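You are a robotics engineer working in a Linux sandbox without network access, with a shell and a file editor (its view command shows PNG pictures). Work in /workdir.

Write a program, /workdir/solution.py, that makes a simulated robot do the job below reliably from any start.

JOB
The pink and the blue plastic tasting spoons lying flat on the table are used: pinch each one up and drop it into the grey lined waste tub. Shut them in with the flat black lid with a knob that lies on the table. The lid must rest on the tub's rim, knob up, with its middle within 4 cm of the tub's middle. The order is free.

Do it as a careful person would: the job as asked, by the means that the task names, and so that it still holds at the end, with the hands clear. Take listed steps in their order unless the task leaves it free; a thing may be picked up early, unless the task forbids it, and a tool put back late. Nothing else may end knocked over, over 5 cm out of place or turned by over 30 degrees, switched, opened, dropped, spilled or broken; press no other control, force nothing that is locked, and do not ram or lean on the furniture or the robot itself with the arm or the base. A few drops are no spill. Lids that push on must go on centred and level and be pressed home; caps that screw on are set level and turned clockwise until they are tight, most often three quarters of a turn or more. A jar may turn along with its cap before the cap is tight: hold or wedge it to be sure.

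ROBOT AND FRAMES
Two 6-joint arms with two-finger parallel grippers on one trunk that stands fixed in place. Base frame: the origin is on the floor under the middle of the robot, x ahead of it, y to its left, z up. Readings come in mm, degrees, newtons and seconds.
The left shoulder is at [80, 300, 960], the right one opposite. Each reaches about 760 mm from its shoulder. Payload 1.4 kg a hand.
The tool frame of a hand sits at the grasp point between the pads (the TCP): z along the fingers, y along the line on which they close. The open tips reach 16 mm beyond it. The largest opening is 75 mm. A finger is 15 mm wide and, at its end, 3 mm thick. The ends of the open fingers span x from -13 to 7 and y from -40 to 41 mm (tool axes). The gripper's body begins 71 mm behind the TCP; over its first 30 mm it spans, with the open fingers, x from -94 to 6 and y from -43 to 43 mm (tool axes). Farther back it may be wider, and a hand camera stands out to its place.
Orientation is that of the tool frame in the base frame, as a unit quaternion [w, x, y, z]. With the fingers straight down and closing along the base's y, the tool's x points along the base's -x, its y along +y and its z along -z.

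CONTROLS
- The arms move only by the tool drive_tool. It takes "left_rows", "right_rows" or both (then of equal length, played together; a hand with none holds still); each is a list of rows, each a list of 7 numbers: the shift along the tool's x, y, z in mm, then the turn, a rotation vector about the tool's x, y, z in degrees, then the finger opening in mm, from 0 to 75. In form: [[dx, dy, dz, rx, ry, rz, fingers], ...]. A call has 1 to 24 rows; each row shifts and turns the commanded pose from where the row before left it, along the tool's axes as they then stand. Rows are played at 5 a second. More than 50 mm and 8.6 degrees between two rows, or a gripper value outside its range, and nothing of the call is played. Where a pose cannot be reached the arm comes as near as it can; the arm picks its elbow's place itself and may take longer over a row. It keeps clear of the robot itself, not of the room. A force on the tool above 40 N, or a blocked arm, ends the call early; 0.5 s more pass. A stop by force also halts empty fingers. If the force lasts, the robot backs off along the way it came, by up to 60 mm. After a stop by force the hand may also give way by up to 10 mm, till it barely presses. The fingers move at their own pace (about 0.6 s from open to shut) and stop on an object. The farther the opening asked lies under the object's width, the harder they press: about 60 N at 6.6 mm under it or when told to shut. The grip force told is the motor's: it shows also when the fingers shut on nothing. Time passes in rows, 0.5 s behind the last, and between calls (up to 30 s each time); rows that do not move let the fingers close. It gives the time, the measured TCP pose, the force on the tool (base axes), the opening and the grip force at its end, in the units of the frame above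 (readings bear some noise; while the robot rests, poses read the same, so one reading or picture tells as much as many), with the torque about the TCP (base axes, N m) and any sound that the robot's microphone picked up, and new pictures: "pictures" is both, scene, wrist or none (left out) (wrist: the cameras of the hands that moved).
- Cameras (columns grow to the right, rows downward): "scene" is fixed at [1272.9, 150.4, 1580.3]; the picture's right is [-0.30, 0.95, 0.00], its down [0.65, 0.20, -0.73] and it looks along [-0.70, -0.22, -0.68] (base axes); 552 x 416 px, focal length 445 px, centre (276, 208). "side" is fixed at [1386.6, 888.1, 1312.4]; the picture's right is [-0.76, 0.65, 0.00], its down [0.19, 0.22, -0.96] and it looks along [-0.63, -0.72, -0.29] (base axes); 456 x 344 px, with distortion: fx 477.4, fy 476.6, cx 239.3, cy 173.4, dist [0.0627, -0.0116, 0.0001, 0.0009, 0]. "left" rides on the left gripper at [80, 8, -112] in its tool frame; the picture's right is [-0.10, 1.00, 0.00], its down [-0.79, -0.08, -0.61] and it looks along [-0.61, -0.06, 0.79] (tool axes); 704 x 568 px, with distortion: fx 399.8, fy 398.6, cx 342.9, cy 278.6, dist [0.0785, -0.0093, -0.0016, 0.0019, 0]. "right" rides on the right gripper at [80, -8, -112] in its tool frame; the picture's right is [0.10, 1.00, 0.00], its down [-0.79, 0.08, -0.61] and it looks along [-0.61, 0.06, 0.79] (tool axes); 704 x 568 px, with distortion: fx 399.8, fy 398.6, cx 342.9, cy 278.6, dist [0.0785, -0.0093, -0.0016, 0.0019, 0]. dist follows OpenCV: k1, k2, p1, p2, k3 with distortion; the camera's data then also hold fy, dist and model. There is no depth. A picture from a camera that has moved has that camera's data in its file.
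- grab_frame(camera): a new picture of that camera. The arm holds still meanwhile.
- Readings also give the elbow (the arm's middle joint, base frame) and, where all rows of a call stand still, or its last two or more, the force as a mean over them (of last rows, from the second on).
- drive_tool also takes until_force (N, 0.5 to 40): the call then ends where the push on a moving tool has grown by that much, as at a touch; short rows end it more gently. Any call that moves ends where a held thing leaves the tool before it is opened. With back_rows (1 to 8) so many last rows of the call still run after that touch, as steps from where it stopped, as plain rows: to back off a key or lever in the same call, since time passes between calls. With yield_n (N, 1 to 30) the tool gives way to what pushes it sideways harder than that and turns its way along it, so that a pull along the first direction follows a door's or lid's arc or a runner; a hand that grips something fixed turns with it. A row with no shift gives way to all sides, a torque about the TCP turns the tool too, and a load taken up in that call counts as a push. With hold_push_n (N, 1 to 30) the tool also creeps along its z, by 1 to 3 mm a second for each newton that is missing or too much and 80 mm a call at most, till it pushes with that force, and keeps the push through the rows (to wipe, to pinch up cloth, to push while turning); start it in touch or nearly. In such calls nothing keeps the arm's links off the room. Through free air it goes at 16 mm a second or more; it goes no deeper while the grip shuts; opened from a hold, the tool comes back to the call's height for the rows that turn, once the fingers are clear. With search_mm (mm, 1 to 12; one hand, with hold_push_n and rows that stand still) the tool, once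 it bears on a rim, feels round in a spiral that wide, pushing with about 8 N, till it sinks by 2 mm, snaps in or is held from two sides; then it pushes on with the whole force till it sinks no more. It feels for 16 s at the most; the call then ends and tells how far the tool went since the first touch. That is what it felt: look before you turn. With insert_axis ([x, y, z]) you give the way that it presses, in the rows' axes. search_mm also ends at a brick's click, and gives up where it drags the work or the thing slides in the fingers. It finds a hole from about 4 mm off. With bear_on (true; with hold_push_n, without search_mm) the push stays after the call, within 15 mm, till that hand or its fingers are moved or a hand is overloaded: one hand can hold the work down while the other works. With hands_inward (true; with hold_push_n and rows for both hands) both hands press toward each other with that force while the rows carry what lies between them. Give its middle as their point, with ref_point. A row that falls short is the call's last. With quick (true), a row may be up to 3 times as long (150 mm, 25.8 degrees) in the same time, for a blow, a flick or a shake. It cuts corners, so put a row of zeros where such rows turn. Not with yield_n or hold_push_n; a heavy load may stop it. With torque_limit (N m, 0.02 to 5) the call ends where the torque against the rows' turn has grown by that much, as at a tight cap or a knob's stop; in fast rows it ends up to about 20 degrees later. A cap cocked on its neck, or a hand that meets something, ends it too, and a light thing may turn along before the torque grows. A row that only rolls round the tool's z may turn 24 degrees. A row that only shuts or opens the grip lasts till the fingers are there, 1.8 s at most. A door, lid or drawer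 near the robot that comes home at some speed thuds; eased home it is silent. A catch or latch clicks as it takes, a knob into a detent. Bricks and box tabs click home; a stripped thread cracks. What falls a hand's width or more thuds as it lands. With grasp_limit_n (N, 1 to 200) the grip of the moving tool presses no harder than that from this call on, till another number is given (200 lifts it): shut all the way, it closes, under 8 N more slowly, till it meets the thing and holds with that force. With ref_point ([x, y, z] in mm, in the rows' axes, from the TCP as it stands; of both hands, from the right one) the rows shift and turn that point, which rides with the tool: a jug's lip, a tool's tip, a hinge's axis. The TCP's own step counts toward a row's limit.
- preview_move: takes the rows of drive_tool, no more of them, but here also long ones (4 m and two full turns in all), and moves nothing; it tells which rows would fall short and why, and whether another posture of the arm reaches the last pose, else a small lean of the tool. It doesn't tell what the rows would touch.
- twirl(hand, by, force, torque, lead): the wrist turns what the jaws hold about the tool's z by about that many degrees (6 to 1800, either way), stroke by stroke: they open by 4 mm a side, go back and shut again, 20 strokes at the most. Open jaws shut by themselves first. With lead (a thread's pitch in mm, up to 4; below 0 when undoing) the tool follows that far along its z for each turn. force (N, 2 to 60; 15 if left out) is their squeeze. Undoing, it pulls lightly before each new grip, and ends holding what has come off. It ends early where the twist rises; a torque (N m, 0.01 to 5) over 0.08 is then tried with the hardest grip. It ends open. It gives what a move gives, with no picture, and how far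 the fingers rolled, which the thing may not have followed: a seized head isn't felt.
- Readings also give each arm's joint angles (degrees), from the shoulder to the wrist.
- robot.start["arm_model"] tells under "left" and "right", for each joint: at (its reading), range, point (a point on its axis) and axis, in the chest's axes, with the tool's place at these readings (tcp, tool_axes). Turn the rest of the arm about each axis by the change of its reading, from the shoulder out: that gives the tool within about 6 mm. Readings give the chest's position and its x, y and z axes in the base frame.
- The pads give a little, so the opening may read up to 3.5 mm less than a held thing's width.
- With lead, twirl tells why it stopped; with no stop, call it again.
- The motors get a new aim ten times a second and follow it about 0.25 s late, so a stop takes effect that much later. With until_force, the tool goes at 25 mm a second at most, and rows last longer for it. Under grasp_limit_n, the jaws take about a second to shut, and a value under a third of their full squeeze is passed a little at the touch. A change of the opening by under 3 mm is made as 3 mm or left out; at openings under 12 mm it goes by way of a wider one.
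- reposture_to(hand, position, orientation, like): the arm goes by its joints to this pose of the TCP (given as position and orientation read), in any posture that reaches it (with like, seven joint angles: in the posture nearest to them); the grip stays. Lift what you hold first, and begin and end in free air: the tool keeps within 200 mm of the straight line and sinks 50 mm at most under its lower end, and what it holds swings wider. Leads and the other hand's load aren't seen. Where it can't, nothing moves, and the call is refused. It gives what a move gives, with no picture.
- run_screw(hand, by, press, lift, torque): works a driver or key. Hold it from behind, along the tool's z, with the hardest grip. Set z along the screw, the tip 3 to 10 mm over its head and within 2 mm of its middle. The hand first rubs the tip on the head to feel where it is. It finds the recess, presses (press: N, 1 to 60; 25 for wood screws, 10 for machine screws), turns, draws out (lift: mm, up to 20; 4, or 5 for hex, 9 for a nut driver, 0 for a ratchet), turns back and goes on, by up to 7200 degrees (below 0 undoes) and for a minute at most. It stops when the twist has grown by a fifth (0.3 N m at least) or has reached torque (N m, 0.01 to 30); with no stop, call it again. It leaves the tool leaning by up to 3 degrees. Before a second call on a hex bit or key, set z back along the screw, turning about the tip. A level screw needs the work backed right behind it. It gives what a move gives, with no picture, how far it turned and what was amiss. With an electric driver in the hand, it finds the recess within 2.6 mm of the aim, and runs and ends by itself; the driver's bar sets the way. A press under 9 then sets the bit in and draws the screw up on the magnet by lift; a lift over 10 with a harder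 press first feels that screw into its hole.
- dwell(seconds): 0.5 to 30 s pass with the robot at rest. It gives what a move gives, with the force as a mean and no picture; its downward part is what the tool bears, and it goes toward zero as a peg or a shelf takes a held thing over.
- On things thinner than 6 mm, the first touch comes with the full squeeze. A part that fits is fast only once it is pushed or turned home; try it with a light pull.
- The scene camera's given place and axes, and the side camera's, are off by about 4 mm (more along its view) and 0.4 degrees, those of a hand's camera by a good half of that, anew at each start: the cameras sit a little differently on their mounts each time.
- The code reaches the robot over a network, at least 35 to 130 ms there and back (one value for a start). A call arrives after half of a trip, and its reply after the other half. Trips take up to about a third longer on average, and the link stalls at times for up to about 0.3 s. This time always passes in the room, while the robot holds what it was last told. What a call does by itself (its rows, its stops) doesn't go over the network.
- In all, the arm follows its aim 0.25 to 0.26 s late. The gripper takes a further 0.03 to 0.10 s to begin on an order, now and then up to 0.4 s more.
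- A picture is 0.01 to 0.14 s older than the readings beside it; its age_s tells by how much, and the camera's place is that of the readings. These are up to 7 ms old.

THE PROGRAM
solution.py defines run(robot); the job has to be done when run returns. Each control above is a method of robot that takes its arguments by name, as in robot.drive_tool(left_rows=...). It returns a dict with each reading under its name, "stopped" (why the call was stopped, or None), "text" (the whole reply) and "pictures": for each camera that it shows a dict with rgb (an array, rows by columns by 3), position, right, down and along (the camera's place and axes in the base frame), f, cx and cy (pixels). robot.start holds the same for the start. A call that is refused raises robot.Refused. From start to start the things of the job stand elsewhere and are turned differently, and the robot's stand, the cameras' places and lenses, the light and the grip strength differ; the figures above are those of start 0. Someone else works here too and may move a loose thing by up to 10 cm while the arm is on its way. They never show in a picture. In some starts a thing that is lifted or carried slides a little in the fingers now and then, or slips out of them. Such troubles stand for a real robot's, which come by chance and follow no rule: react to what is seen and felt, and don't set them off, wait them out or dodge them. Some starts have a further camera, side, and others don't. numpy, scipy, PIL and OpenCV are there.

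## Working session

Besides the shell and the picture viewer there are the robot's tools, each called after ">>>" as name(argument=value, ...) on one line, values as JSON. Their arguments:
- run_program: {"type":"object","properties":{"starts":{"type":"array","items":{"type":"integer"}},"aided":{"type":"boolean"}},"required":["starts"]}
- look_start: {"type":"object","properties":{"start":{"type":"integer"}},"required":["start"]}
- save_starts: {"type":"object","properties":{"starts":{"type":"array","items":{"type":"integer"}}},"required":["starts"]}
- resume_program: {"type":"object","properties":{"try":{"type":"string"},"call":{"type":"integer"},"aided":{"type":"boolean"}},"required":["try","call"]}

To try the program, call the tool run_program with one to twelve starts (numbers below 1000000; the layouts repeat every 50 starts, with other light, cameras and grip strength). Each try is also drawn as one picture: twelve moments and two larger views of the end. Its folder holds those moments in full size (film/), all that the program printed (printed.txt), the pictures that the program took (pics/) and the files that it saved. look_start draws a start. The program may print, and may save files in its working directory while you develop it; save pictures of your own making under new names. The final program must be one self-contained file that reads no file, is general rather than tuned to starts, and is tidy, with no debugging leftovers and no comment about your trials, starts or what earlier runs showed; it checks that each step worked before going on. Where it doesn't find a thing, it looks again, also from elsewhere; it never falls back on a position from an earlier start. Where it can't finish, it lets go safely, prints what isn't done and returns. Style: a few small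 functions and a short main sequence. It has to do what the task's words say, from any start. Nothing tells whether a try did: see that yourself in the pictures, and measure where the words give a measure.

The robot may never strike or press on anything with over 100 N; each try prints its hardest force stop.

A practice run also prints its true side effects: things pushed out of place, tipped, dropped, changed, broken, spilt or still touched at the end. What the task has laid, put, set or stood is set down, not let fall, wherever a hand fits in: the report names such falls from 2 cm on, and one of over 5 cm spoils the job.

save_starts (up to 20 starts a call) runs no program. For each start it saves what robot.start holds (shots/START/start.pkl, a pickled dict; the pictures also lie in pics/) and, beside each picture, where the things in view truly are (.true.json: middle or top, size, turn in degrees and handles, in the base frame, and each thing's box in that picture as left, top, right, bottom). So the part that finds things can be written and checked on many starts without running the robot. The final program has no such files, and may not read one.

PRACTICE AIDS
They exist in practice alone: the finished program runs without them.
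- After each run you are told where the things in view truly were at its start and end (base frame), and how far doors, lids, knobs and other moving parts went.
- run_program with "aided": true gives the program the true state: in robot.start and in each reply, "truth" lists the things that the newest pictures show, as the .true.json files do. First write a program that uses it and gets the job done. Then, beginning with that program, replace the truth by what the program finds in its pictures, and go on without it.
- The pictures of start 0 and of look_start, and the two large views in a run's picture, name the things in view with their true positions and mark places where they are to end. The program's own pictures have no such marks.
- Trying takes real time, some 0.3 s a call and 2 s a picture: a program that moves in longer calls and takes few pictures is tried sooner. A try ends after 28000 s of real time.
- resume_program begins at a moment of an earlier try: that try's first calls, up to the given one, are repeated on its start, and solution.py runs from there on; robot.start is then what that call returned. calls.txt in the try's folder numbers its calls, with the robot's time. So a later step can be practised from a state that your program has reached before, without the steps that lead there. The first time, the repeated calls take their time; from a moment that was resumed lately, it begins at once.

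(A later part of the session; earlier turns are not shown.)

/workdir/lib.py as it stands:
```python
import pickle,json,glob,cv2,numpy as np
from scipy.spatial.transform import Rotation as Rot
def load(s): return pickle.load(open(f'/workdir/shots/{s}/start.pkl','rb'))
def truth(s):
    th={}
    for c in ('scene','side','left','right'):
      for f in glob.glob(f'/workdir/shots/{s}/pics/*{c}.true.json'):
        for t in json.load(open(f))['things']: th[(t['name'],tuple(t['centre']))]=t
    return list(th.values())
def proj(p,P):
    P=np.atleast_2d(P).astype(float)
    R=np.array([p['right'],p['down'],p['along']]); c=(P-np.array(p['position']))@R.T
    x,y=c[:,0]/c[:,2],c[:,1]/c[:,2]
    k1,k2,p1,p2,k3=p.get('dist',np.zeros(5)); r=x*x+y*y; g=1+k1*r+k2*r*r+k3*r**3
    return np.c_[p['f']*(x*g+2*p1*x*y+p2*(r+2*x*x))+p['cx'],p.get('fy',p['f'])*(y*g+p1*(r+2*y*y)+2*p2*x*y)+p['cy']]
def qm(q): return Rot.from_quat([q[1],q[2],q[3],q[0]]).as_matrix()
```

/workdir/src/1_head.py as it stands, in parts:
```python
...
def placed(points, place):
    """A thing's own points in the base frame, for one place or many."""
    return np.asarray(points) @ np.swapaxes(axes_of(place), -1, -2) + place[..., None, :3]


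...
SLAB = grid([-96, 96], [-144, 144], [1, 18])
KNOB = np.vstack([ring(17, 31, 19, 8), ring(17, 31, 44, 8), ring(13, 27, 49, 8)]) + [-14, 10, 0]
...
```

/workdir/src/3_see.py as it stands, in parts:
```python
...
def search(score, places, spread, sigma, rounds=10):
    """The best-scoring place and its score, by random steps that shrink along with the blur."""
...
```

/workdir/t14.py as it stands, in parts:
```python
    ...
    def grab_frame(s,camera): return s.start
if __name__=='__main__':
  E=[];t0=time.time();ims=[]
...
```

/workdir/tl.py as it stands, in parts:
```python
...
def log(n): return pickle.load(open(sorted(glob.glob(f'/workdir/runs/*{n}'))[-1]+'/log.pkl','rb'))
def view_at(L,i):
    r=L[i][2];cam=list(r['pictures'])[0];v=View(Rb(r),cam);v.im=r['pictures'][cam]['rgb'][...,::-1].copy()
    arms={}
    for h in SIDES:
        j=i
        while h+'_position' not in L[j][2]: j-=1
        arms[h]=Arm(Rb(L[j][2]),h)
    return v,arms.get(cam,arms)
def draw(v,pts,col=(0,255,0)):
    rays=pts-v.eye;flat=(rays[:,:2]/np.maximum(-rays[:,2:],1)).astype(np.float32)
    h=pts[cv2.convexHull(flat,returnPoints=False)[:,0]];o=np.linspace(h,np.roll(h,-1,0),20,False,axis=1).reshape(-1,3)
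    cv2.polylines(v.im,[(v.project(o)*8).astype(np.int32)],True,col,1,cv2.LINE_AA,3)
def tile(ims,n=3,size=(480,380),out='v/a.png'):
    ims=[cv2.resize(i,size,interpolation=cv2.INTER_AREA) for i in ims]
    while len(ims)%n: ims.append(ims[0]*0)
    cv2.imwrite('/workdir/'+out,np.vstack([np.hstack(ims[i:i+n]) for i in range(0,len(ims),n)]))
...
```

```bash
cd /workdir && cat src/4_plan.py src/5_steps.py; cat dbg.py; cat tl.py
```

```text
# ---------------------------------------------------------------- planning

TOO_COSTLY = 30

# Where the hand stops to look on its way down: (so many times BACK, so many mm up).
SPOON_STOPS = [(2, 0), (1, 0)]
LID_STOPS = [(1, 55), (1, 20)]


def lack(value, wanted):
    return np.maximum(0, 1 - value / wanted) ** 2


def cheapest(costs, *options):
    best = np.argmin(costs)
    return (costs[best], *(option[best] for option in options))


def best_arm(arms, plan, *details):
    """The arm with the cheapest plan, followed by that plan."""
    return min(((arm, *plan(arm, *details)) for arm in arms), key=lambda choice: choice[1])


def obstacles(tub, *others):
    wall = np.linspace(ring(110, 65, 0, 4.6, 64), ring(130, 84, RIM + 6, 4.6, 64), 10).reshape(-1, 3)
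    return cKDTree(np.vstack([placed(wall, tub), SHOULDER_PLATE, *others]))


def clearance(poses, things, balls=HAND_BALLS):
    centres = placed(balls[:, :3] * [-1, 1, -1], poses)
    return (things.query(centres, distance_upper_bound=100)[0] - balls[:, 3]).min(1)


def approach_cost(arm, poses, things, stops):
    """What it costs to bring the hand down to these poses by way of the stops."""
    slack = arm.slack(poses)
    costs = np.where(slack > 0, 5 * lack(slack, 22), np.inf)
    if slack.max() > 0:
        poses = poses[slack > 0]
        way = [poses] + [shifted(poses, back * BACK, up) for back, up in stops]
        way += [shifted(way[1], up=up) for up in (40, 80)]
        costs[slack > 0] += 30 * lack(np.min([clearance(arm.within_reach(stop), things) for stop in way], 0), 40)
    return costs


def plan_pinch(arm, spoon, things, like=None):
    """A grip on the spoon's handle, or failing that its bowl: upright and square where there is room."""
    along, flip, skew, bank, lean = grid(
        [-40, -25, -10, 37], [0, 180], range(-60, 61, 10), range(-24, 25, 4), range(-20, 49, 4)).T
    grips = shifted(np.c_[along, 0 * along, 0 * along, flip + skew, bank, lean], -TIP)
    costs = ((along + 5) / 35) ** 2 + 4 * (along > 0) + (skew / 18) ** 2 + (bank / 7) ** 2 + ((lean - 4) / 35) ** 2
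    costs += 8 * lack(shifted(grips, HAND_BALLS[0, :3])[:, 2] - HAND_BALLS[0, 3], 35)
    if like is not None:
        costs += (abs(grips - like).max(1) / 8) ** 2
    poses = gripping(spoon, grips)
    fair = np.argsort(costs + 99 * (arm.slack(poses) < 0))[:3000]
    return cheapest(costs[fair] + approach_cost(arm, poses[fair], things, SPOON_STOPS), grips[fair])


def plan_drop(arm, tub, grip):
    """A pose that holds the spoon in the tub's mouth."""
    spoon = own(grid([-48, 0, 48], [0], [3]), grip) * [-1, 1, -1]
    x, y, z, yaw, lean = grid(range(-50, 51, 25), [-15, 0, 15], range(85, 146, 15), range(-150, 151, 10), range(0, 61, 6)).T
    poses = shifted(np.c_[placed(np.c_[x, y, z], tub), yaw, 0 * yaw, lean], -spoon.mean(0))
    things, slack = obstacles(tub), np.minimum(arm.slack(poses), arm.slack(shifted(poses, up=160 - z)))
    costs = z / 60 + (lean / 50) ** 2 + 4 * lack(slack, 15) + 20 * lack(clearance(poses, things), 45)
    costs += 15 * lack(clearance(shifted(poses, up=RIM - 20 - z), things, np.c_[spoon, [5, 5, 12]]), 70)
    return cheapest(np.where(slack > 0, costs, np.inf), poses)


def gap(lids, tub):
    """The level distance from the tub's rim to a lid at each of these places."""
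    return (abs(own(placed(ring(130, 84, 0, 4.6, 64), tub), lids * [1, 1, 1, 1, 0, 0])) - SLAB.max(0))[..., :2].max(2).min(1)


def askew(lid, tub):
    return abs(wrap(lid[..., 3] - tub[3] - 90, 180))


def plan_carry(arm, lid, tub):
    """A grip on the knob and the lid's place on the tub: as square as this arm can set it."""
    yaw, lean = grid([90, -90, 0, 180], range(0, 53, 4)).T
    grips = shifted(np.c_[np.tile(KNOB_MIDDLE, (len(yaw), 1)), yaw, 0 * yaw, lean], (0, 0, -6))
    costs = approach_cost(arm, gripping(lid, grips), obstacles(tub), LID_STOPS) + (lean / 40) ** 4 + 3 * (yaw % 180 == 0)
    ends = grid([tub[0]], [tub[1]], [TABLE + RIM], tub[3] + np.arange(0, 360, 5), [lid[4]], [lid[5]])
    g, e = grid(range(len(grips)), range(len(ends))).astype(int).T
    costs, grips, ends = costs[g], grips[g], ends[e]
    puts = gripping(ends, grips)
    reached, above = arm.within_reach(puts), arm.within_reach(shifted(puts, up=50), 8)
    short = np.where(arm.slack(reached) > 0, apart(reached, puts), np.inf)
    costs += askew(ends, tub) / 8 + 4 * (askew(ends, tub) > 6) + 2 * lack(arm.slack(reached), 15)
    costs += short / 8 + apart(above, puts) / 15
    costs += abs(puts[:, 3] - gripping(lid, grips)[:, 3]) / 180
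    return cheapest(np.where(short < 55, costs, np.inf), grips, ends)


def plan_lift(arm, pose, lid, tub):
    """A sideways shift with which the lid rises clear of the tub."""
    shifts = grid(range(-45, 46, 15), range(-45, 46, 15), *[[0]] * 4)
    way = [lid + arm.within_reach(shifted(pose + shifts, up=up)) - pose for up in (25, 80, 140)]
    return cheapest(10 * lack(np.min([gap(lids, tub) for lids in way], 0), 55) + apart(shifts, 0 * lid) / 100, shifts)[1]


def plan_drag(arm, lid, tub, edge):
    """Where to press on the lid, and how far to slide it, so that its knob comes within reach."""
    x, y, lean = grid(range(-80, 81, 10), range(-125, 126, 10), range(8, 49, 8)).T
    tips = placed(np.c_[x, y, 0 * x + SLAB[:, 2].max()], lid)
    bearing = np.degrees(np.arctan2(*(tips - arm.base).T[1::-1]))
    grips = shifted(np.c_[own(tips, lid), bearing - lid[3], 0 * x, lean], -TIP)
    presses, things = gripping(lid, grips), obstacles(tub)
    by_knob = (abs(np.c_[x, y] - KNOB_MIDDLE[:2]) < [45, 60]).all(1) | (apart(tips, arm.base) > apart(lid, arm.base) - 40)
    base = np.where(by_knob, np.inf, approach_cost(arm, presses, things, LID_STOPS) + (lean / 35) ** 2 + (np.hypot(x, y) / 90) ** 2)
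    plans = [(np.inf, None, None)]
    for shift in grid(range(-120, 1, 20), range(-80, 81, 20), *[[0]] * 4):
        gaps = gap(np.linspace(lid, lid + shift, 5), tub)
        if apart(shift, 0 * shift) > 25 and gaps.min() >= min(30, gaps[0]) and own((lid + shift)[:3], edge)[0, 0] > 60:
            costs = base + 20 * lack(own(tips + shift[:3], edge)[:, 0], 50) + 30 * lack(clearance(presses + shift, things), 40)
            cost, press = cheapest(costs, grips)
            plans.append((cost + apart(shift, 0 * shift) / 60 + plan_carry(arm, lid + shift, tub)[0], press, shift))
    return min(plans, key=lambda plan: plan[0])


# ---------------------------------------------------------------- steps

def views(arms):
    """Pictures from the fixed cameras, then from the hands as they pass over the table."""
    robot = arms[0].robot
    for camera in ("scene", "side"):
        if camera in robot.start["pictures"]:
            yield View(robot, camera)
    for arm in arms:
        for bearing, reach, lean in ((-45, 250, -10), (-32, 450, 5), (5, 250, -10), (5, 430, 5)):
            arm.swing_to(bearing, reach, 980, lean)
            yield look(arm, arm.name)
        arm.park()


def find(arms, finder, *details):
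    """What the finder makes of the first view in which it finds anything."""
    found = next((f for f in (finder(view, *details) for view in views(arms)) if f is not None), None)
    for arm in arms:
        arm.park()
    return found


def pinch(arm, colour, spoon, grip, things):
    """Home in on the spoon with the hand's camera, touch the table and shut the fingers."""
    arm.opening, seen = 45, spoon
    arm.go_over(shifted(gripping(spoon, grip), 2 * BACK))
    for back, up in SPOON_STOPS:
        arm.move(shifted(gripping(seen, grip), back * BACK, up), near=5)
        seen = find_spoon(look(arm, arm.name), colour)
        check(seen is not None and apart(seen, spoon) < 45, f"the {colour} spoon is not where it was seen")
        cost, grip = plan_pinch(arm, seen, cKDTree(things.data + (seen - spoon)[:3]), grip)
        check(cost < TOO_COSTLY, f"the {colour} spoon is out of reach")
    along, _, _, yaw, _, _ = shifted(grip, TIP)
    arm.opening = 30 + abs(wrap(yaw, 180)) / 2 + 15 * (along > 0)
    arm.move(shifted(gripping(seen, grip), up=16), 10, near=3)
    arm.touch_down(12)
    look(arm, arm.name)  # DEBUG
    arm.grip(0, colour + " spoon")
    print("Pinch", colour, arm.name, shifted(grip, TIP)[[0, 3, 4, 5]], arm.width)  # DEBUG
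    arm.move(shifted(arm.pose, BACK, 20), 10, near=15)


def drop(arm, grip, tub):
    """Lower the spoon into the tub's mouth and let go."""
    planned_for = None
    while tub is not planned_for:
        cost, pose = plan_drop(arm, tub, grip)
        check(cost < TOO_COSTLY, "the tub is out of reach")
        arm.go_over(pose)
        planned_for, tub = tub, find_tub(look(arm, "scene"), tub)
    arm.move(pose, 20)
    arm.grip(40)
    arm.rise()


def bin_spoon(arms, colour, tub, cups):
    """One go at a spoon. True once it is seen in the tub."""
    spoon = find(arms, lambda view: tub if shows_in_tub(view, colour, tub) else find_spoon(view, colour))
    check(spoon is not None, f"the {colour} spoon is not to be seen")
    if spoon is not tub:
        things = obstacles(tub, *cups)
        arm, cost, grip = best_arm(arms, plan_pinch, spoon, things)
        check(cost < TOO_COSTLY, f"the {colour} spoon is out of reach")
        pinch(arm, colour, spoon, grip, things)
        drop(arm, grip, tub)
    return spoon is tub


def close_in(arm, lid, grip):
    """Bring the hand to just above a grip on the lid; gives the lid's place as that hand has it."""
    seen = lid
    arm.go_over(shifted(gripping(lid, grip), BACK))
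    for back, up in LID_STOPS:
        arm.move(shifted(gripping(seen, grip), back * BACK, up), near=5)
        view = look(arm, "scene")
        _, best = fit_lid(view, around(lid, 110))
        print("still", lid_score(view)(lid[None], 1) * 100)  # DEBUG
        check(lid_score(view)(lid[None], 1)[0] > 0.7 * best, "the lid has been moved")
        seen = sight_lid(look(arm, arm.name), seen, lid[2])
        check(seen is not None, "the lid is not where it was seen")
    arm.move(shifted(gripping(seen, grip), BACK, 20), 10, near=2)
    return seen


def drag(arm, press, shift):
    """Slide the lid along under the fingertips, keeping a light push on it."""
    arm.opening = 0
    arm.move(shifted(press, up=16), 10, near=4)
    arm.touch_down(12)
    aim, count = shifted(arm.pose, up=-8), np.linalg.norm(shift) / 7
    for step in range(int(count) + 4):
        error = press + shift * min(step / count, 1.1) - arm.pose
        error[2] = np.clip(2 * (arm.reply[arm.name + "_ft_force"][2] - 6), -8, 8)
        start, aim = aim, arm.within_reach(aim + error.clip(-12, 12))
        arm.head_for(aim, 8, start)
    arm.head_for(shifted(arm.pose, up=5), 10, aim)


def lift(arm, pick, lid, tub):
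    """Grip the knob and raise the lid above the tub's rim."""
    arm.move(pick, 8, near=4)
    look(arm, arm.name)  # DEBUG
    arm.grip(0, "lid")
    print("Knob", arm.name, arm.width, arm.pose - pick)  # DEBUG
    check(min(abs(arm.width - KNOB_WIDTHS)) < 5, "the fingers are not square on the knob")
    if lid[2] < TABLE + RIM:
        pick = pick + plan_lift(arm, pick, lid, tub)
        arm.move(shifted(pick, up=25), 8)
    arm.move(shifted(pick, up=CARRY_LEVEL - lid[2]), 20, near=12)


def set_on(arm, put, end, tub):
    """Centre the lid over the tub as the scene camera has them, and set it down."""
    arm.move(shifted(put, up=CARRY_LEVEL - end[2]), 20)
    view = look(arm, "scene")
    held, _ = fit_lid(view, around(end + (arm.pose - put) * [1, 1, 1, 1, 0, 0], 30))
    view.ignore(placed(SLAB, held))
    tub = find_tub(view, tub)
    put = np.r_[(arm.pose + tub - held)[:2], put[2], arm.pose[3] + wrap(end[3] - held[3], 180), put[4:]]
    check(apart(arm.within_reach(put), put) < 55, "the tub is out of reach")
    arm.move(shifted(put, up=35), 15, near=6)
    arm.move(shifted(put, up=15), 8, near=6)
    arm.touch_down(12)
    arm.grip(75)


def cover(arms, tub):
    """One go at the lid. True once it is seen to lie square on the tub."""
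    lid = find(arms, find_lid, tub)
    check(lid is not None, "the lid is not to be seen")
    if lid[2] > TABLE and apart(lid, tub) < 22 and askew(lid, tub) < 9:
        return True
    arm, cost, grip, end = best_arm(arms, plan_carry, lid, tub)
    if lid[2] == TABLE and cost > 5:
        view = View(arm.robot, "scene")
        view.ignore(placed(TUB, tub))
        view.ignore(placed(SLAB, lid))
        nearest = min(arms, key=lambda arm: apart(arm.base, lid))
        drag_cost, press, shift = plan_drag(nearest, lid, tub, find_table_edge(view))
        if drag_cost < min(cost, TOO_COSTLY):
            print("Drag", np.round([cost, drag_cost]), press, shift[:2])  # DEBUG
            nearest.opening = 75
            drag(nearest, gripping(close_in(nearest, lid, press), press), shift)
            return False
    check(cost < TOO_COSTLY, "the lid is out of reach")
    print("Carry", arm.name, round(cost), grip[3:], round(askew(end, tub)))  # DEBUG
    arm.opening = 75
    seen = close_in(arm, lid, grip)
    lift(arm, gripping(seen, grip), lid, tub)
    set_on(arm, gripping(end + seen - lid, grip), end, tub)
    return False


def persist(arms, step, tub, tries=7):
    """Repeat a step, each time from a fresh look, until it reports that it is done."""
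    for _ in range(tries):
        try:
            for arm in arms:
                arm.park()
            view = View(arms[0].robot, "scene")
            lid = find_lid(view, tub)
            if lid is not None:
                view.ignore(placed(SLAB, lid))
            tub[:] = find_tub(view, tub)
            if step():
                return True
        except (Trouble, arms[0].robot.Refused) as trouble:
            print("Trouble:", trouble)
    return False


def run(robot):
    arms = [Arm(robot, name) for name in SIDES]
    for arm in arms:
        arm.park()
    tub = find(arms, find_tub)
    cups = find(arms, find_cups, tub) or []
    for colour in ("pink", "blue"):
        if not persist(arms, lambda: bin_spoon(arms, colour, tub, cups), tub):
            print("Not done:", colour)
    if not persist(arms, lambda: cover(arms, tub), tub):
        print("Not done: lid")


# ---- development wrapper
import pickle, traceback
np.set_printoptions(precision=1, suppress=True, linewidth=200)
_run = run
class _Rec:
    def __init__(s, robot):
        s.r, s.start, s.Refused, s.log = robot, robot.start, robot.Refused, [('start', {}, robot.start)]
        s.f = open('trace.txt', 'w'); s.seen = set()
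    def __getattr__(s, n):
        def f(**k):
            r = getattr(s.r, n)(**k); s.log.append((n, k, r))
            line = f"{len(s.log)-1} {n} {k.get('camera','')}"
            for h in ('left', 'right'):
                if h + '_rows' in k and n == 'drive_tool':
                    a = Arm(s, h); a.reply = r
                    ex = [l for l in r['text'].split('\n') if not l.startswith(('left_', 'right_', 'chest', 'time', 'left joints', 'right joints'))]
                    line = f"{len(s.log)-1} t={r['time']:.0f} {h[0]} n={len(k[h+'_rows'])} {a.pose} w={a.width} g={r[h+'_grasp_force']:.0f} F={r[h+'_ft_force']} {ex or ''}"
            if k.get('camera') == 'scene' and r.get('truth'):
                for t in r['truth']:
                    key = (t['name'], *t['centre'], t.get('yaw'), t.get('tilt'))
                    if key not in s.seen and any(w in t['name'] for w in ('spoon', 'lid', 'tub')):
                        s.seen.add(key); line += f" TRUE {t['name'][-5:]} {t['centre']} {t.get('yaw')} {t.get('tilt')};"
            s.f.write(line + '\n'); s.f.flush()
            return r
        return f
def run(robot):
    global print
    rec = _Rec(robot)
    import builtins
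    def print(*a):
        builtins.print('  #', *a, file=rec.f)
        if isinstance(a[0], str) and a[0][:1].isupper(): builtins.print(*a)
    try: _run(rec)
    except Exception: print('EXC', traceback.format_exc()[-600:])
    builtins.print('calls', len(rec.log))
    pickle.dump(rec.log, open('log.pkl', 'wb')); rec.f.close()
from lib import *
import time,sys
exec(''.join(open(f).read() for f in sorted(glob.glob('/workdir/src/*.py'))))
np.set_printoptions(precision=1,suppress=True,linewidth=230)
class Rb:
    def __init__(s,d): s.start=d
    def grab_frame(s,camera): return s.start
def log(n): return pickle.load(open(sorted(glob.glob(f'/workdir/runs/*{n}'))[-1]+'/log.pkl','rb'))
def view_at(L,i):
    r=L[i][2];cam=list(r['pictures'])[0];v=View(Rb(r),cam);v.im=r['pictures'][cam]['rgb'][...,::-1].copy()
    arms={}
    for h in SIDES:
        j=i
        while h+'_position' not in L[j][2]: j-=1
        arms[h]=Arm(Rb(L[j][2]),h)
    return v,arms.get(cam,arms)
def draw(v,pts,col=(0,255,0)):
    rays=pts-v.eye;flat=(rays[:,:2]/np.maximum(-rays[:,2:],1)).astype(np.float32)
    h=pts[cv2.convexHull(flat,returnPoints=False)[:,0]];o=np.linspace(h,np.roll(h,-1,0),20,False,axis=1).reshape(-1,3)
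    cv2.polylines(v.im,[(v.project(o)*8).astype(np.int32)],True,col,1,cv2.LINE_AA,3)
def tile(ims,n=3,size=(480,380),out='v/a.png'):
    ims=[cv2.resize(i,size,interpolation=cv2.INTER_AREA) for i in ims]
    while len(ims)%n: ims.append(ims[0]*0)
    cv2.imwrite('/workdir/'+out,np.vstack([np.hstack(ims[i:i+n]) for i in range(0,len(ims),n)]))
def tplace(t):
    p=np.r_[t['centre'][:2],t['foot_top_z'][0],t['yaw'],0,0]
    if 'tub' in t['name']: p[:3]=placed([[-5,0,0]],p)[0]
    return p
def tget(T,n): return [tplace(t) for t in T if n in t['name'] and 'size' in t]
```

```bash
cd /workdir && cat lib.py pics.py t17.py t16.py; ls runs shots | head -100; cat runs/009_start10/trace.txt | cut -c1-220 | head -120
```

```text
import pickle,json,glob,cv2,numpy as np
from scipy.spatial.transform import Rotation as Rot
def load(s): return pickle.load(open(f'/workdir/shots/{s}/start.pkl','rb'))
def truth(s):
    th={}
    for c in ('scene','side','left','right'):
      for f in glob.glob(f'/workdir/shots/{s}/pics/*{c}.true.json'):
        for t in json.load(open(f))['things']: th[(t['name'],tuple(t['centre']))]=t
    return list(th.values())
def proj(p,P):
    P=np.atleast_2d(P).astype(float)
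    R=np.array([p['right'],p['down'],p['along']]); c=(P-np.array(p['position']))@R.T
    x,y=c[:,0]/c[:,2],c[:,1]/c[:,2]
    k1,k2,p1,p2,k3=p.get('dist',np.zeros(5)); r=x*x+y*y; g=1+k1*r+k2*r*r+k3*r**3
    return np.c_[p['f']*(x*g+2*p1*x*y+p2*(r+2*x*x))+p['cx'],p.get('fy',p['f'])*(y*g+p1*(r+2*y*y)+2*p2*x*y)+p['cy']]
def qm(q): return Rot.from_quat([q[1],q[2],q[3],q[0]]).as_matrix()
import pickle,sys,cv2,numpy as np,glob
run=sorted(glob.glob(f'/workdir/runs/*{sys.argv[1]}'))[-1];L=pickle.load(open(run+'/log.pkl','rb'))
if len(sys.argv)==2: print(run,[(i,*r['pictures']) for i,(n,k,r) in enumerate(L) if r.get('pictures')]);sys.exit()
ims=[]
for a in sys.argv[2:]:
    p=list(L[int(a)][2]['pictures'].values())[0];im=cv2.resize(p['rgb'][...,::-1],(480,380),interpolation=cv2.INTER_AREA);cv2.putText(im,a,(5,20),0,.6,(0,255,255),2);ims.append(im)
n=min(3,len(ims)) if len(ims)!=4 else 2
while len(ims)%n: ims.append(ims[0]*0)
cv2.imwrite('/workdir/v/a.png',np.vstack([np.hstack(ims[i:i+n]) for i in range(0,len(ims),n)]))
from tl import *
ims=[]
for run,idx in (('005_start1',(8,10,12)),('005_start21',(9,11,13)),('005_start9',(33,35))):
    L=log(run);t=tget(L[29 if '9' in run else 6][2]['truth'],'lid')[0]
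    for i in idx:
        v,a=view_at(L,i);v.ignore_hand(a);t0=time.time()
        for o in ([0,0,0,0,0,0],[15,-15,0,2,0,0],[-15,15,0,-2,0,0]):
            f,c=sight_lid(v,t+o);print(i,f-t,'%.2f'%c,end=' | ')
        print('%.1fs'%((time.time()-t0)/3))
        v.im[v.open==0]//=2;v.im[v.open==0,2]+=60;draw(v,placed(SLAB,f));draw(v,placed(KNOB,f));ims.append(v.im[:330])
tile(ims,3,(480,225))
from tl import *
for run,sets in (('004_start0',(('pink',0,(13,16,18,22)),('blue',1,(46,48,50,55)))),('004_start10',(('pink',0,(13,15,17,26)),('blue',1,(54,57,63))))):
    L=log(run);T=L[7][2]['truth']
    for col,k,idx in sets:
        t=tget(T,'spoon')[k]
        for i in idx:
            v,a=view_at(L,i);t0=time.time();F=find_spoon(v,col);c,f=F[0]
            Rz=turn('Z',t[3]);print(i,'%.2f'%c,(f-t)[:3]@Rz,wrap((f-t)[3:]),v.strain(f,750),'tip',((shifted(a.pose,TIP)-f)[:3]@axes_of(f)),['%.2f'%g[0] for g in F[1:]])
for s in range(30):
    d=load(s);T=truth(s);o=f'{s}'
    for cam in ('scene','side','left'):
        if cam not in d['pictures']: continue
        v=View(Rb(d),cam);o+=f' | {cam}'
        for col in ('pink','blue'):
            for c,f in find_spoon(v,col)[:2]:
                t=min(tget(T,'spoon'),key=lambda t:apart(t,f))
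                if c>.3: o+=f' {col[0]}{c:.2f}/{apart(t,f):.0f}/{wrap(f[3]-t[3]):.0f}'+(f'/s{np.linalg.norm(v.strain(f,750)):.0f}' if cam=='left' else '')
    print(o)
runs:
003_start0
004_start0
004_start10
005_start0
005_start1
005_start21
005_start9
006_start4
007_start21
008_start0
008_start10
009_start0
009_start10
009_start12
009_start13

shots:
0
1
10
11
12
13
14
15
16
17
18
19
2
20
21
22
23
24
25
26
27
28
29
3
4
5
6
7
8
9
1 t=2 l n=8 [396.3 299.2 933.1  -0.2  -0.5  -1.1] w=74.9 g=0 F=[0.0, -0.6, -2.4] 
2 t=4 l n=4 [381.5 299.1 960.8  -0.3  -0.6  -1. ] w=74.9 g=0 F=[0.1, -0.5, -2.7] 
3 t=7 l n=12 [308.3 555.8 965.7  45.8  -0.3  10.5] w=74.9 g=0 F=[-2.0, -2.5, -0.8] 
4 t=9 r n=8 [ 397.3 -299.4  929.4    0.7   -0.3   -0.7] w=74.9 g=0 F=[-0.4, 0.9, -2.9] 
5 t=10 r n=4 [ 384.2 -299.1  961.1    0.7   -0.3   -0.7] w=74.9 g=0 F=[-0.7, 0.8, -1.5] 
6 t=14 r n=12 [ 312.3 -557.3  960.7  -45.7    0.4    9.9] w=74.9 g=0 F=[3.7, -3.4, 0.7] 
7 grab_frame scene TRUE spoon [458.0, 166.0, 752.0] -26.0 0; TRUE e tub [493.0, 22.0, 810.0] 0.0 0; TRUE spoon [659.0, 195.0, 752.0] 108.0 0; TRUE r lid [584.0, -262.0, 774.0] -18.0 0;
  # tub [486.   18.  750.  179.4   0.    0. ] 0.57 None
8 grab_frame scene
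9 grab_frame side
10 grab_frame scene
  # lid [ 581.7 -269.6  750.   -18.2    0.     0. ] 0.79 [12.6  4.9]
  # lid [ 569.  -180.9  859.   431.4    0.     0. ] 0.36 [ 9.3 10.3]
  # tub [484.7  17.6 750.   -0.    0.    0. ] 0.54 [0.54]
11 grab_frame scene
  # spoon pink 0.82 [456.  162.7 750.  334.6   0.    0. ]
12 t=21 l n=18 [381.  210.2 959.1 -24.9  -3.9  40. ] w=44.8 g=0 F=[-0.4, 0.0, 0.3] 
13 t=23 l n=7 [380.  202.4 817.3 -25.8  -3.8  40.8] w=44.8 g=0 F=[0.4, 0.0, 3.0] 
14 grab_frame left
  # spoon pink 0.75 [464.6 168.6 721.5 336.    2.6  -4.2]
15 t=25 l n=4 [398.5 200.4 760.5 -23.7  -5.4  35. ] w=44.8 g=0 F=[-2.7, -0.5, 1.0] 
16 t=27 l n=3 [409.2 197.4 765.1 -23.5  -5.3  36.1] w=44.8 g=0 F=[-2.0, 0.3, 0.6] 
17 grab_frame left
  # spoon pink 0.73 [463.3 169.8 728.7 335.6   1.8  -5.2]
18 t=29 l n=4 [422.9 191.9 765.1 -23.2  -6.   35.4] w=30.0 g=0 F=[-3.1, 1.5, 1.1] 
19 t=30 l n=5 [422.  192.1 754.4 -23.2  -6.1  34.8] w=30.0 g=0 F=[-2.3, 1.9, 5.0] 
20 t=32 l n=4 [422.1 192.3 754.4 -23.1  -6.1  34.7] w=30.0 g=0 F=[-5.3, 1.7, 9.4] 
21 grab_frame left
22 t=33 l n=3 [425.8 193.9 752.8 -22.8  -5.2  35.3] w=8.0 g=54 F=[-3.7, 1.9, 4.6] 
  # Pinch pink left [-40.   0.  -8.  40.] 8.0
23 t=35 l n=7 [409.6 199.7 790.3 -23.1  -6.2  34.8] w=8.0 g=54 F=[1.5, -0.7, -3.6] 
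24 t=38 l n=8 [407.2 201.5 955.6 -23.1  -6.2  33.9] w=8.0 g=54 F=[0.8, 0.5, -3.5] 
25 t=41 l n=9 [447.8  18.  977.1  -0.4  -1.4  19.8] w=8.0 g=54 F=[-3.7, 5.0, -0.5] 
26 t=42 l n=3 [444.6  18.  959.2   0.2   0.1  17.8] w=8.0 g=54 F=[-4.6, 3.0, -0.4] 
27 grab_frame scene TRUE spoon [475.0, 5.0, 935.0] -2.0 19;
  # tub [488.   17.9 750.  178.    0.    0. ] 0.51 [0.51]
28 t=44 l n=7 [444.8  18.7 864.5   0.4   0.2  17.6] w=8.0 g=54 F=[3.5, -3.5, 2.9] 
29 t=46 l n=3 [444.7  18.3 862.8   0.    0.2  17.7] w=39.9 g=0 F=[0.0, 0.2, 1.7] 
30 t=48 l n=6 [443.   19.4 945.1  -0.2   1.3  16.3] w=39.9 g=0 F=[-0.3, 1.5, -1.6] 
31 t=52 l n=21 [313.1 559.5 959.5  46.2  -0.8  10.3] w=39.9 g=0 F=[2.2, 1.3, -0.1] 
32 grab_frame scene TRUE spoon [449.0, -10.0, 756.0] 2.0 0;
  # lid [ 581.7 -269.6  750.   -18.1    0.     0. ] 0.79 [12.4  4.6]
  # lid [276.4 207.5 859.  360.    0.    0. ] 0.24 [ 4.1 10.2]
  # tub [484.8  18.7 750.   -0.    0.    0. ] 0.54 [0.53]
33 grab_frame scene
34 grab_frame scene
  # lid [ 581.8 -269.8  750.   -18.     0.     0. ] 0.79 [12.4  4.3]
  # lid [ 568.8 -181.4  859.   431.3    0.     0. ] 0.36 [ 9.5 10.5]
  # tub [485.3  18.3 750.    0.1   0.    0. ] 0.55 [0.54]
35 grab_frame scene
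  # spoon blue 0.89 [657.7 192.8 750.  108.1  -0.    0. ]
36 t=62 l n=24 [609.2 228.3 969.2 -60.6   4.4  40.1] w=44.8 g=0 F=[-3.6, 0.0, 0.9] 
37 t=65 l n=8 [635.5 223.9 815.3 -61.9   4.2  40. ] w=44.8 g=0 F=[-0.6, 1.1, 2.1] 
38 grab_frame left
  # spoon blue 0.95 [656.3 194.  736.4 108.2   1.6   3.5]
39 t=67 l n=4 [639.2 203.7 772.3 -63.4   5.9  36.3] w=44.8 g=0 F=[-6.2, 0.4, 1.2] 
40 grab_frame left
  # spoon blue 0.88 [663.1 190.7 734.  107.3  -2.7   2.5]
41 t=69 l n=5 [665.8 187.1 767.  -62.5   8.4  38.6] w=35.0 g=0 F=[3.6, 0.4, 0.4] 
42 t=70 l n=3 [660.7 186.9 762.  -62.8   7.   37.5] w=35.0 g=0 F=[-3.2, 1.1, 2.1] 
43 t=72 l n=5 [659.9 186.5 757.8 -62.8   6.9  37.6] w=35.0 g=0 F=[4.9, 0.4, 3.6] 
44 t=74 l n=4 [660.2 186.8 757.3 -62.8   6.8  37.6] w=35.0 g=0 F=[-6.0, 1.4, 5.7] 
45 grab_frame left
46 t=75 l n=3 [661.8 186.1 756.4 -62.6   7.1  37.8] w=0.0 g=41 F=[-4.0, 0.8, 3.9] 
  # Trouble: the blue spoon is not in the left hand
47 t=77 l n=7 [646.8 201.2 776.4 -62.5   6.1  36.9] w=0.0 g=41 F=[8.2, -0.2, -1.3] 
48 t=79 l n=5 [645.1 201.9 796.3 -62.9   5.9  37. ] w=0.0 g=41 F=[4.0, -0.3, -2.3] 
49 t=81 l n=8 [608.2 206.2 960.8 -62.8   6.5  37.4] w=0.0 g=41 F=[3.1, 0.0, -1.8] 
50 t=86 l n=24 [317.  560.7 960.6  44.5  -1.2  10.5] w=0.0 g=41 F=[1.9, 1.0, 0.0] 
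51 grab_frame scene TRUE spoon [659.0, 195.0, 752.0] 107.0 0;
  # lid [ 581.6 -269.6  750.   341.9    0.     0. ] 0.79 [ 4.4 12.2]
  # lid [130.5 305.9 859.  360.    0.    0. ] 0.33 [2.2 2.3]
  # tub [484.7  18.8 750.   -0.    0.    0. ] 0.55 [0.55]
52 grab_frame scene
  # spoon blue 0.9 [657.4 192.6 750.  108.4  -0.    0. ]
53 t=95 l n=24 [610.7 234.  959.6 -59.7   3.   39. ] w=45.2 g=0 F=[3.4, 0.4, 1.6] 
54 t=97 l n=7 [637.4 222.8 819.9 -61.7   4.6  40.1] w=45.2 g=0 F=[-8.6, -0.2, 0.3] 
55 t=98 l n=3 [638.2 222.8 816.4 -61.7   5.3  40.7] w=45.2 g=0 F=[0.6, 0.0, 2.1] 
56 grab_frame left
  # spoon blue 0.94 [656.8 194.1 735.4 108.1   0.9   3.3]
57 t=100 l n=4 [639.2 205.3 772.1 -63.    6.8  36.7] w=45.2 g=0 F=[-9.5, 0.8, 2.1] 
58 grab_frame left
  # spoon blue 0.87 [662.7 189.9 732.9 107.3  -2.9   2.2]
59 t=102 l n=6 [662.7 187.5 765.6 -62.6   7.9  38.4] w=35.3 g=0 F=[7.1, -0.3, 0.4] 
60 t=104 l n=5 [663.1 186.7 757.1 -62.6   7.9  38.4] w=35.3 g=0 F=[-4.5, 1.5, 3.0] 
61 t=106 l n=4 [663.3 186.7 757.  -62.7   7.8  38.5] w=35.3 g=1 F=[-8.6, 2.0, 4.2] 
62 grab_frame left
63 t=107 l n=3 [664.7 186.5 756.3 -62.5   8.1  38.8] w=0.0 g=42 F=[-5.9, 1.4, 3.5] 
  # Trouble: the blue spoon is not in the left hand
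64 t=109 l n=7 [649.  200.  777.5 -62.4   7.   37.7] w=0.0 g=42 F=[5.9, -1.8, -2.2] 
65 t=111 l n=5 [650.2 202.2 798.9 -63.    7.8  38.7] w=0.0 g=42 F=[14.0, -0.2, -2.0] 
66 t=113 l n=8 [620.6 207.2 944.9 -62.9   6.3  37.7] w=0.0 g=42 F=[4.2, -1.5, -1.7] 
67 t=114 l n=3 [619.2 205.9 979.2 -63.1   9.2  39.6] w=0.0 g=42 F=[-0.2, 0.1, -1.7] 
68 t=116 l n=3 [619.3 204.9 969.7 -62.7   8.9  39.5] w=0.0 g=42 F=[-13.4, 0.7, -4.3] 
69 t=121 l n=24 [315.4 558.8 954.7  44.9   0.3   9.4] w=0.0 g=42 F=[1.6, 1.5, -0.3] 
70 grab_frame scene TRUE spoon [660.0, 196.0, 752.0] 109.0 0;
  # lid [ 581.8 -269.6  750.   341.9    0.     0. ] 0.78 [ 3.9 11.9]
  # lid [276.2 136.4 859.  359.2   0.    0. ] 0.25 [1.7 3.3]
  # tub [485.7  18.1 750.   -0.1   0.    0. ] 0.55 [0.55]
71 grab_frame scene
  # spoon blue 0.89 [658.1 193.5 750.  109.6  -0.    0. ]
72 t=129 l n=24 [614.1 229.2 953.  -59.4   2.2  38.4] w=44.8 g=0 F=[2.5, 0.1, 0.4] 
73 t=131 l n=7 [638.2 224.2 820.4 -60.5   5.1  40.5] w=44.8 g=0 F=[-12.0, -0.4, 1.1] 
74 t=133 l n=3 [640.7 224.6 822.  -60.5   5.4  40.8] w=44.8 g=0 F=[-13.2, -0.7, 0.4] 
75 t=134 l n=3 [634.8 223.7 814.2 -60.4   4.3  40.4] w=44.8 g=0 F=[5.9, 0.3, 0.6] 
76 grab_frame left
  # spoon blue 0.95 [657.1 193.7 735.4 109.5   1.1   3.4]
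77 t=136 l n=4 [638.5 204.4 773.2 -61.4   6.6  36.5] w=44.8 g=0 F=[-12.6, 0.9, 1.4] 
78 grab_frame left
  # spoon blue 0.9 [662.7 191.5 733.3 108.9  -2.3   2.6]
79 t=138 l n=5 [666.4 187.9 770.  -61.    7.9  38.1] w=35.0 g=0 F=[2.1, 0.0, 2.1] 
80 t=140 l n=3 [659.9 188.2 757.5 -61.2   6.5  37.3] w=35.0 g=0 F=[1.6, 1.1, 1.6] 
81 t=141 l n=3 [659.8 187.9 757.5 -61.3   6.3  37.6] w=35.0 g=0 F=[1.2, -0.4, -0.2] 
82 t=142 l n=3 [659.6 187.7 757.7 -61.3   6.2  37.6] w=35.0 g=0 F=[1.3, -0.3, -1.4] 
83 t=144 l n=5 [659.4 187.7 757.3 -61.3   6.2  37.6] w=35.0 g=0 F=[-3.2, 0.6, 1.5] 
84 t=145 l n=4 [661.2 187.2 757.2 -61.    6.7  38.2] w=35.0 g=0 F=[1.4, 0.1, 1.8] 
85 grab_frame left
86 t=147 l n=3 [662.9 186.8 756.4 -61.2   7.1  38.5] w=0.0 g=42 F=[-3.0, 1.2, 1.7] 
  # Trouble: the blue spoon is not in the left hand
87 t=149 l n=7 [646.9 200.  782.1 -61.3   5.7  37.3] w=0.0 g=41 F=[6.9, -0.6, -1.8] 
```

View /workdir/start0/pics/000_scene.png

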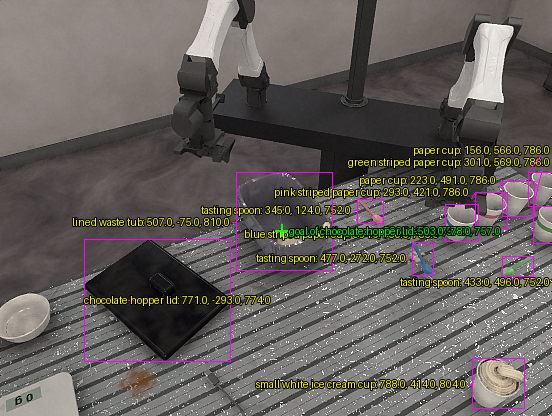

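```bash
cd /workdir && grep -B1 -h "sight" runs/009_start0/trace.txt runs/009_start12/trace.txt runs/009_start13/trace.txt runs/009_start10/trace.txt | cut -c1-100 | grep -v '^--' | paste - - ; cat > t21.py <<'E'
from tl import *
import re
def sights(run):
    t=open(sorted(glob.glob(f'/workdir/runs/*{run}'))[-1]+'/trace.txt').read().split('\n');out=[];true=None
    for i,l in enumerate(t):
        m=re.search(r'TRUE r lid \[(.*?)\] (\S+)',l)
        if m: c=eval(m.group(1));true=np.r_[c[0],c[1],c[2]-24,float(m.group(2)),0,0]
        if '# sight' in l: out.append((int(t[i-1].split()[0]),np.array(l[l.index('[')+1:l.index(']')].split(),float),true))
    return out
if __name__=='__main__':
    ims=[]
    for run in sys.argv[1:]:
        L=log(run)
        for i,f,t in sights(run):
            v,a=view_at(L,i);v.im=(255*(v.im/255.)**.55).astype(np.uint8);raw=v.im.copy()
            draw(v,placed(SLAB,f));draw(v,placed(KNOB,f));ims.append(v.im[:400])
    tile(ims,2,(704,400))
E
python3 t21.py 009_start0
```

```text
78 grab_frame right	  # sight [ 784.8 -290.8  741.3  338.3    0.7    1. ] 0.51
81 grab_frame right	  # sight [ 788.3 -291.5  736.2  342.1    3.4   -3.8] 0.55
113 grab_frame right	  # sight [ 720.3 -327.   745.9  341.9    0.1   -1. ] 0.5
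116 grab_frame right	  # sight [ 719.1 -326.5  738.1  342.2    3.7   -1.8] 0.42
141 grab_frame right	  # sight [ 670.  -211.3  743.4  -24.9   -3.     1.6] 0.39
145 grab_frame right	  # sight [ 674.4 -211.4  749.5  -26.4   -2.3   -0.5] 0.28
69 grab_frame right	  # sight [ 775.9 -187.5  748.8  234.4   -0.8    0.5] 0.77
72 grab_frame right	  # sight [ 777.9 -191.3  749.4  233.8   -0.2    0.1] 0.73
112 grab_frame right	  # sight [ 682.  -228.1  746.1  236.3   -0.4    0.1] 0.5
115 grab_frame right	  # sight [ 681.4 -230.4  747.8  237.2   -0.4    0.5] 0.55
148 grab_frame left	  # sight [605.   86.8 867.7 315.    3.    6.5] 0.51
153 grab_frame left	  # sight [601.4  89.  864.7 315.1   2.1   7.5] 0.45
70 grab_frame right	  # sight [ 771.4 -263.   736.4  352.1    2.9   -1.1] 0.4
73 grab_frame right	  # sight [ 766.8 -267.6  737.5  346.5    3.7   -0.9] 0.44
105 grab_frame right	  # sight [554.7 -11.8 849.8 331.3   3.1  -0.5] 0.33
109 grab_frame right	  # sight [555.6 -14.7 855.3 328.8   3.6  -3.6] 0.41
169 grab_frame right	  # sight [ 599.6 -250.1  750.6  344.8    3.4    2.8] 0.45
172 grab_frame right	  # sight [ 598.1 -250.1  752.   345.4    2.9    3.9] 0.53
206 grab_frame left	  # sight [ 455.1 -117.4  748.7  275.    -2.     0.3] 0.3
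224 grab_frame right	  # sight [ 486.3 -173.8  744.5  273.4    2.5   -2.5] 0.56
227 grab_frame right	  # sight [ 488.7 -177.4  750.6  273.7    1.9   -0.5] 0.51
288 grab_frame left	  # sight [487.6 -45.6 818.2 267.4  -2.   -5.6] 0.39
292 grab_frame left	  # sight [ 522.6 -100.3  823.5  268.6   -1.3   -3.7] 0.29
320 grab_frame left	  # sight [ 415.5 -130.1  758.5  265.8   -0.5    1.2] 0.17
```

View /workdir/v/a.png

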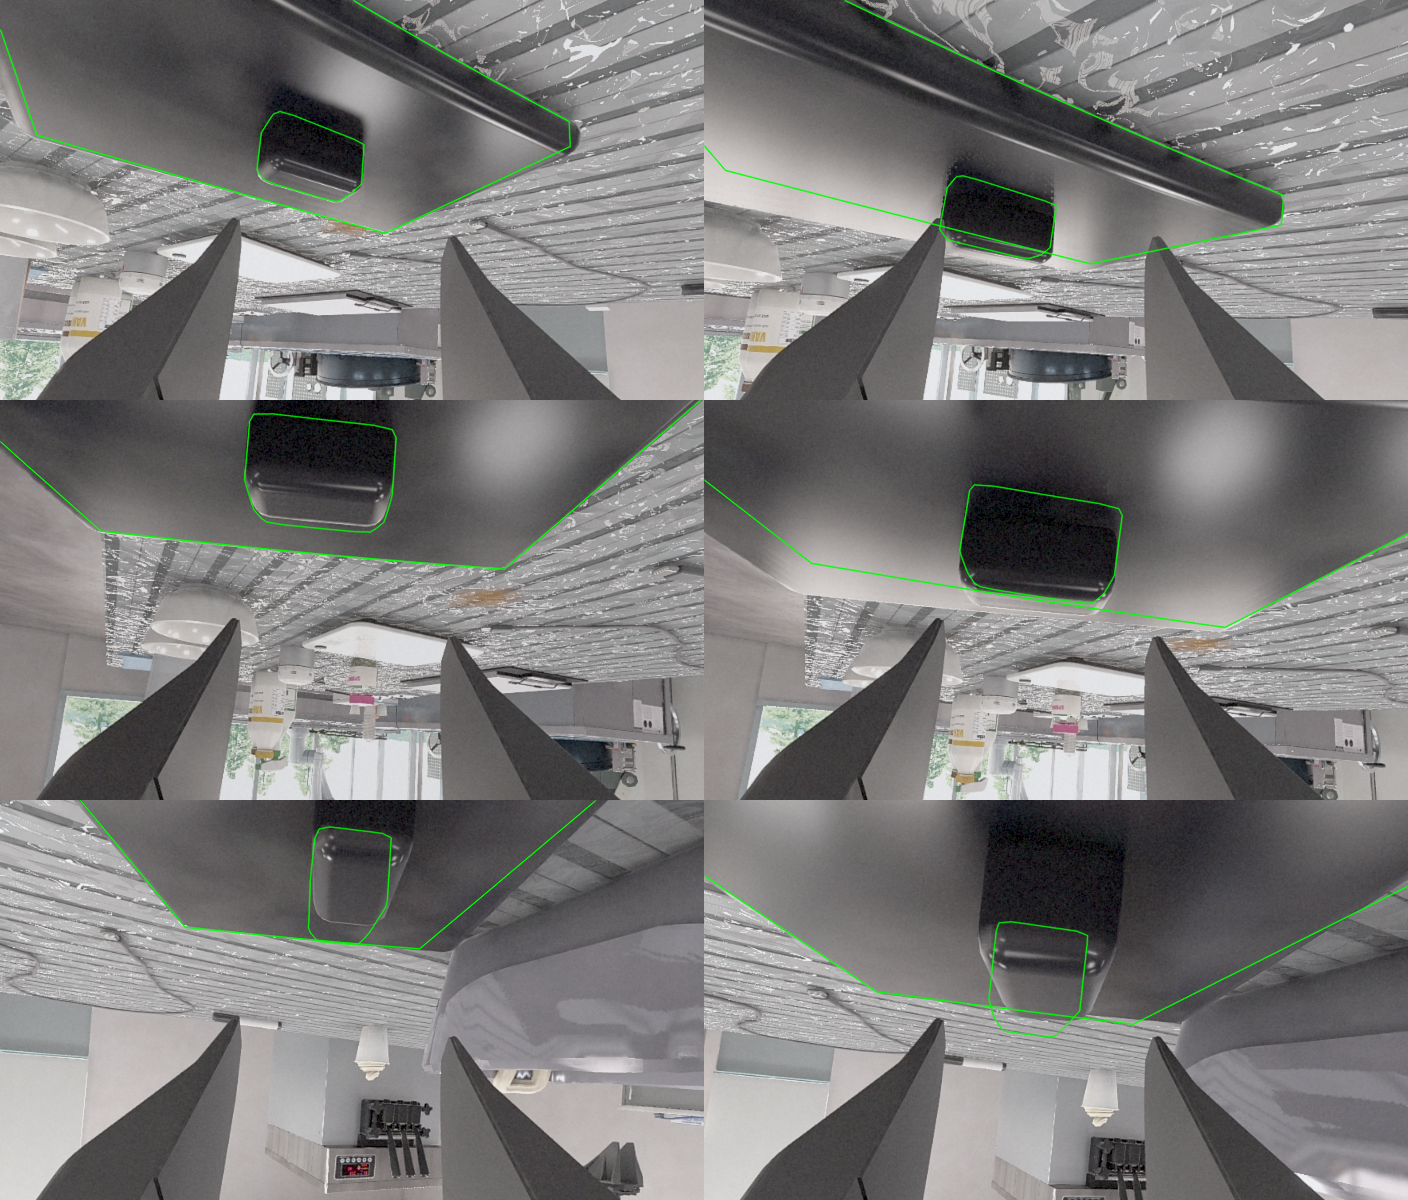

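```bash
cd /workdir && awk '$1>=126 && $1<=156 || p&&/#/ {print; p=1; next} {p=0}' runs/009_start0/trace.txt | cut -c1-200; python3 t21.py 009_start13
```

```text
126 t=216 r n=3 [ 714.4 -318.5  786.9  -17.8    3.9   44.8] w=60.8 g=60 F=[-7.3, 1.0, 6.0] 
  # Knob right 60.8 [ 9.3 -3.9 10.4 -0.   0.2  2.6]
127 t=218 r n=5 [ 705.2 -316.1  788.7  -17.9    3.4   41.8] w=60.5 g=59 F=[10.3, 0.0, 3.0] 
128 t=219 r n=4 [ 701.8 -315.   789.6  -18.     3.3   40.8] w=60.5 g=59 F=[14.0, 0.7, 0.0] 
129 t=221 r n=4 [ 697.6 -314.9  789.9  -17.9    3.1   40.2] w=60.5 g=58 F=[9.3, 0.3, -0.3] 
130 t=223 r n=10 [ 668.3 -312.5  913.1  -18.2    2.9   35.8] w=60.5 g=58 F=[-3.6, 0.2, -1.9] 
131 t=225 r n=4 [ 676.7 -315.2  917.7  -17.6    3.5   40.2] w=60.5 g=58 F=[-3.8, 0.7, -3.6] 
132 t=226 r n=3 [ 679.  -316.   932.4  -17.9    3.4   41.8] w=59.8 g=54 F=[12.6, 1.5, -1.6] 
133 t=228 r n=17 [ 634.6 -209.3  951.7  -25.8    5.    45.4] w=0.0 g=40 F=[3.8, 1.4, -0.2] ['heard: thud', 'stopped in row 8 (right hand): the held thing left the tool; the commanded pose is now the m
  # Trouble: the lid is not in the right hand
134 t=232 r n=18 [ 312.1 -559.6  956.7  -46.    -0.1   10. ] w=0.0 g=40 F=[0.2, 1.9, -1.4] 
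135 grab_frame scene TRUE r lid [651.0, -258.0, 774.0] -21.0 0;
  # lid [ 657.8 -244.3  750.   339.     0.     0. ] 0.49 [ 6.8 10.6]
  # lid [ 689.8 -149.2  859.    68.2    0.     0. ] 0.37 [8.4 8. ]
  # tub [516.6 -70.9 750.   46.1   0.    0. ] 0.67 [0.64]
136 grab_frame scene
  # lid [ 657.4 -244.2  750.   -21.     0.     0. ] 0.49 [10.6  7.2]
  # lid [ 717.1 -212.3  859.   158.3    0.     0. ] 0.43 [3.9 4.9]
  # Carry right 4 [90.  0. 52.] 0
137 t=242 r n=24 [ 592.3 -270.1  968.7   64.8   -0.8   50.6] w=74.9 g=0 F=[-10.2, 1.9, -3.6] 
138 t=243 r n=3 [ 601.6 -254.9  959.4   69.2   -0.1   52.2] w=74.9 g=0 F=[-9.3, 1.7, -1.9] 
139 t=245 r n=6 [ 636.5 -257.   862.4   69.3    0.4   52. ] w=74.9 g=0 F=[0.3, -0.3, 0.9] 
140 grab_frame scene
  # lid [ 654.4 -253.   750.   -21.5    0.     0. ] 0.49 [9.7 5.7]
  # still [40.6]
141 grab_frame right
  # sight [ 670.  -211.3  743.4  -24.9   -3.     1.6] 0.39
142 t=250 r n=4 [ 647.3 -219.4  810.4   65.7   -0.8   49.3] w=74.9 g=0 F=[9.6, -1.3, -0.5] 
143 t=251 r n=3 [ 648.2 -220.3  815.7   65.1   -1.3   48.8] w=74.9 g=0 F=[4.2, -1.0, -1.3] 
144 grab_frame scene
  # lid [ 654.5 -252.6  750.   -21.5    0.     0. ] 0.49 [9.9 7.1]
  # still [39.1]
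145 grab_frame right
  # sight [ 674.4 -211.4  749.5  -26.4   -2.3   -0.5] 0.28
146 t=256 r n=4 [ 658.5 -221.1  845.7   63.3   -1.5   49.8] w=74.9 g=0 F=[0.7, 0.1, 0.5] 
147 t=257 r n=4 [ 651.7 -220.7  824.5   63.3    0.7   49.3] w=74.9 g=0 F=[0.5, 0.5, 1.3] 
148 t=258 r n=3 [ 652.8 -221.2  825.3   63.5    0.8   49.8] w=74.9 g=0 F=[-8.1, 1.2, 0.2] 
149 t=260 r n=8 [ 664.6 -201.3  788.2   63.8    1.2   50. ] w=74.9 g=0 F=[-1.1, -1.4, 0.7] 
150 grab_frame right
151 t=262 r n=3 [ 666.7 -200.5  788.6   63.7    0.8   50.4] w=28.4 g=60 F=[0.3, -0.6, 1.8] 
  # Knob right 28.4 [ 1.8 -0.8  2.6  0.2  0.3  0.7]
152 t=264 r n=10 [ 632.  -239.6  791.8   64.3    1.1   49.4] w=28.4 g=60 F=[15.6, -2.6, -5.5] 
153 t=266 r n=5 [ 624.9 -245.   798.9   63.5    3.3   48.3] w=28.4 g=60 F=[-6.7, 2.1, -3.9] 
154 t=268 r n=5 [ 635.7 -246.1  813.8   62.8    0.3   49.5] w=28.4 g=59 F=[7.8, -0.4, -4.4] 
155 t=270 r n=9 [ 620.2 -244.6  945.4   63.1    0.3   49.6] w=28.4 g=60 F=[-2.6, 0.8, -4.3] 
156 t=273 r n=14 [528.7 -28.7 941.4  39.6  -0.6  48.6] w=28.4 g=60 F=[2.3, 0.1, -1.1] 
```

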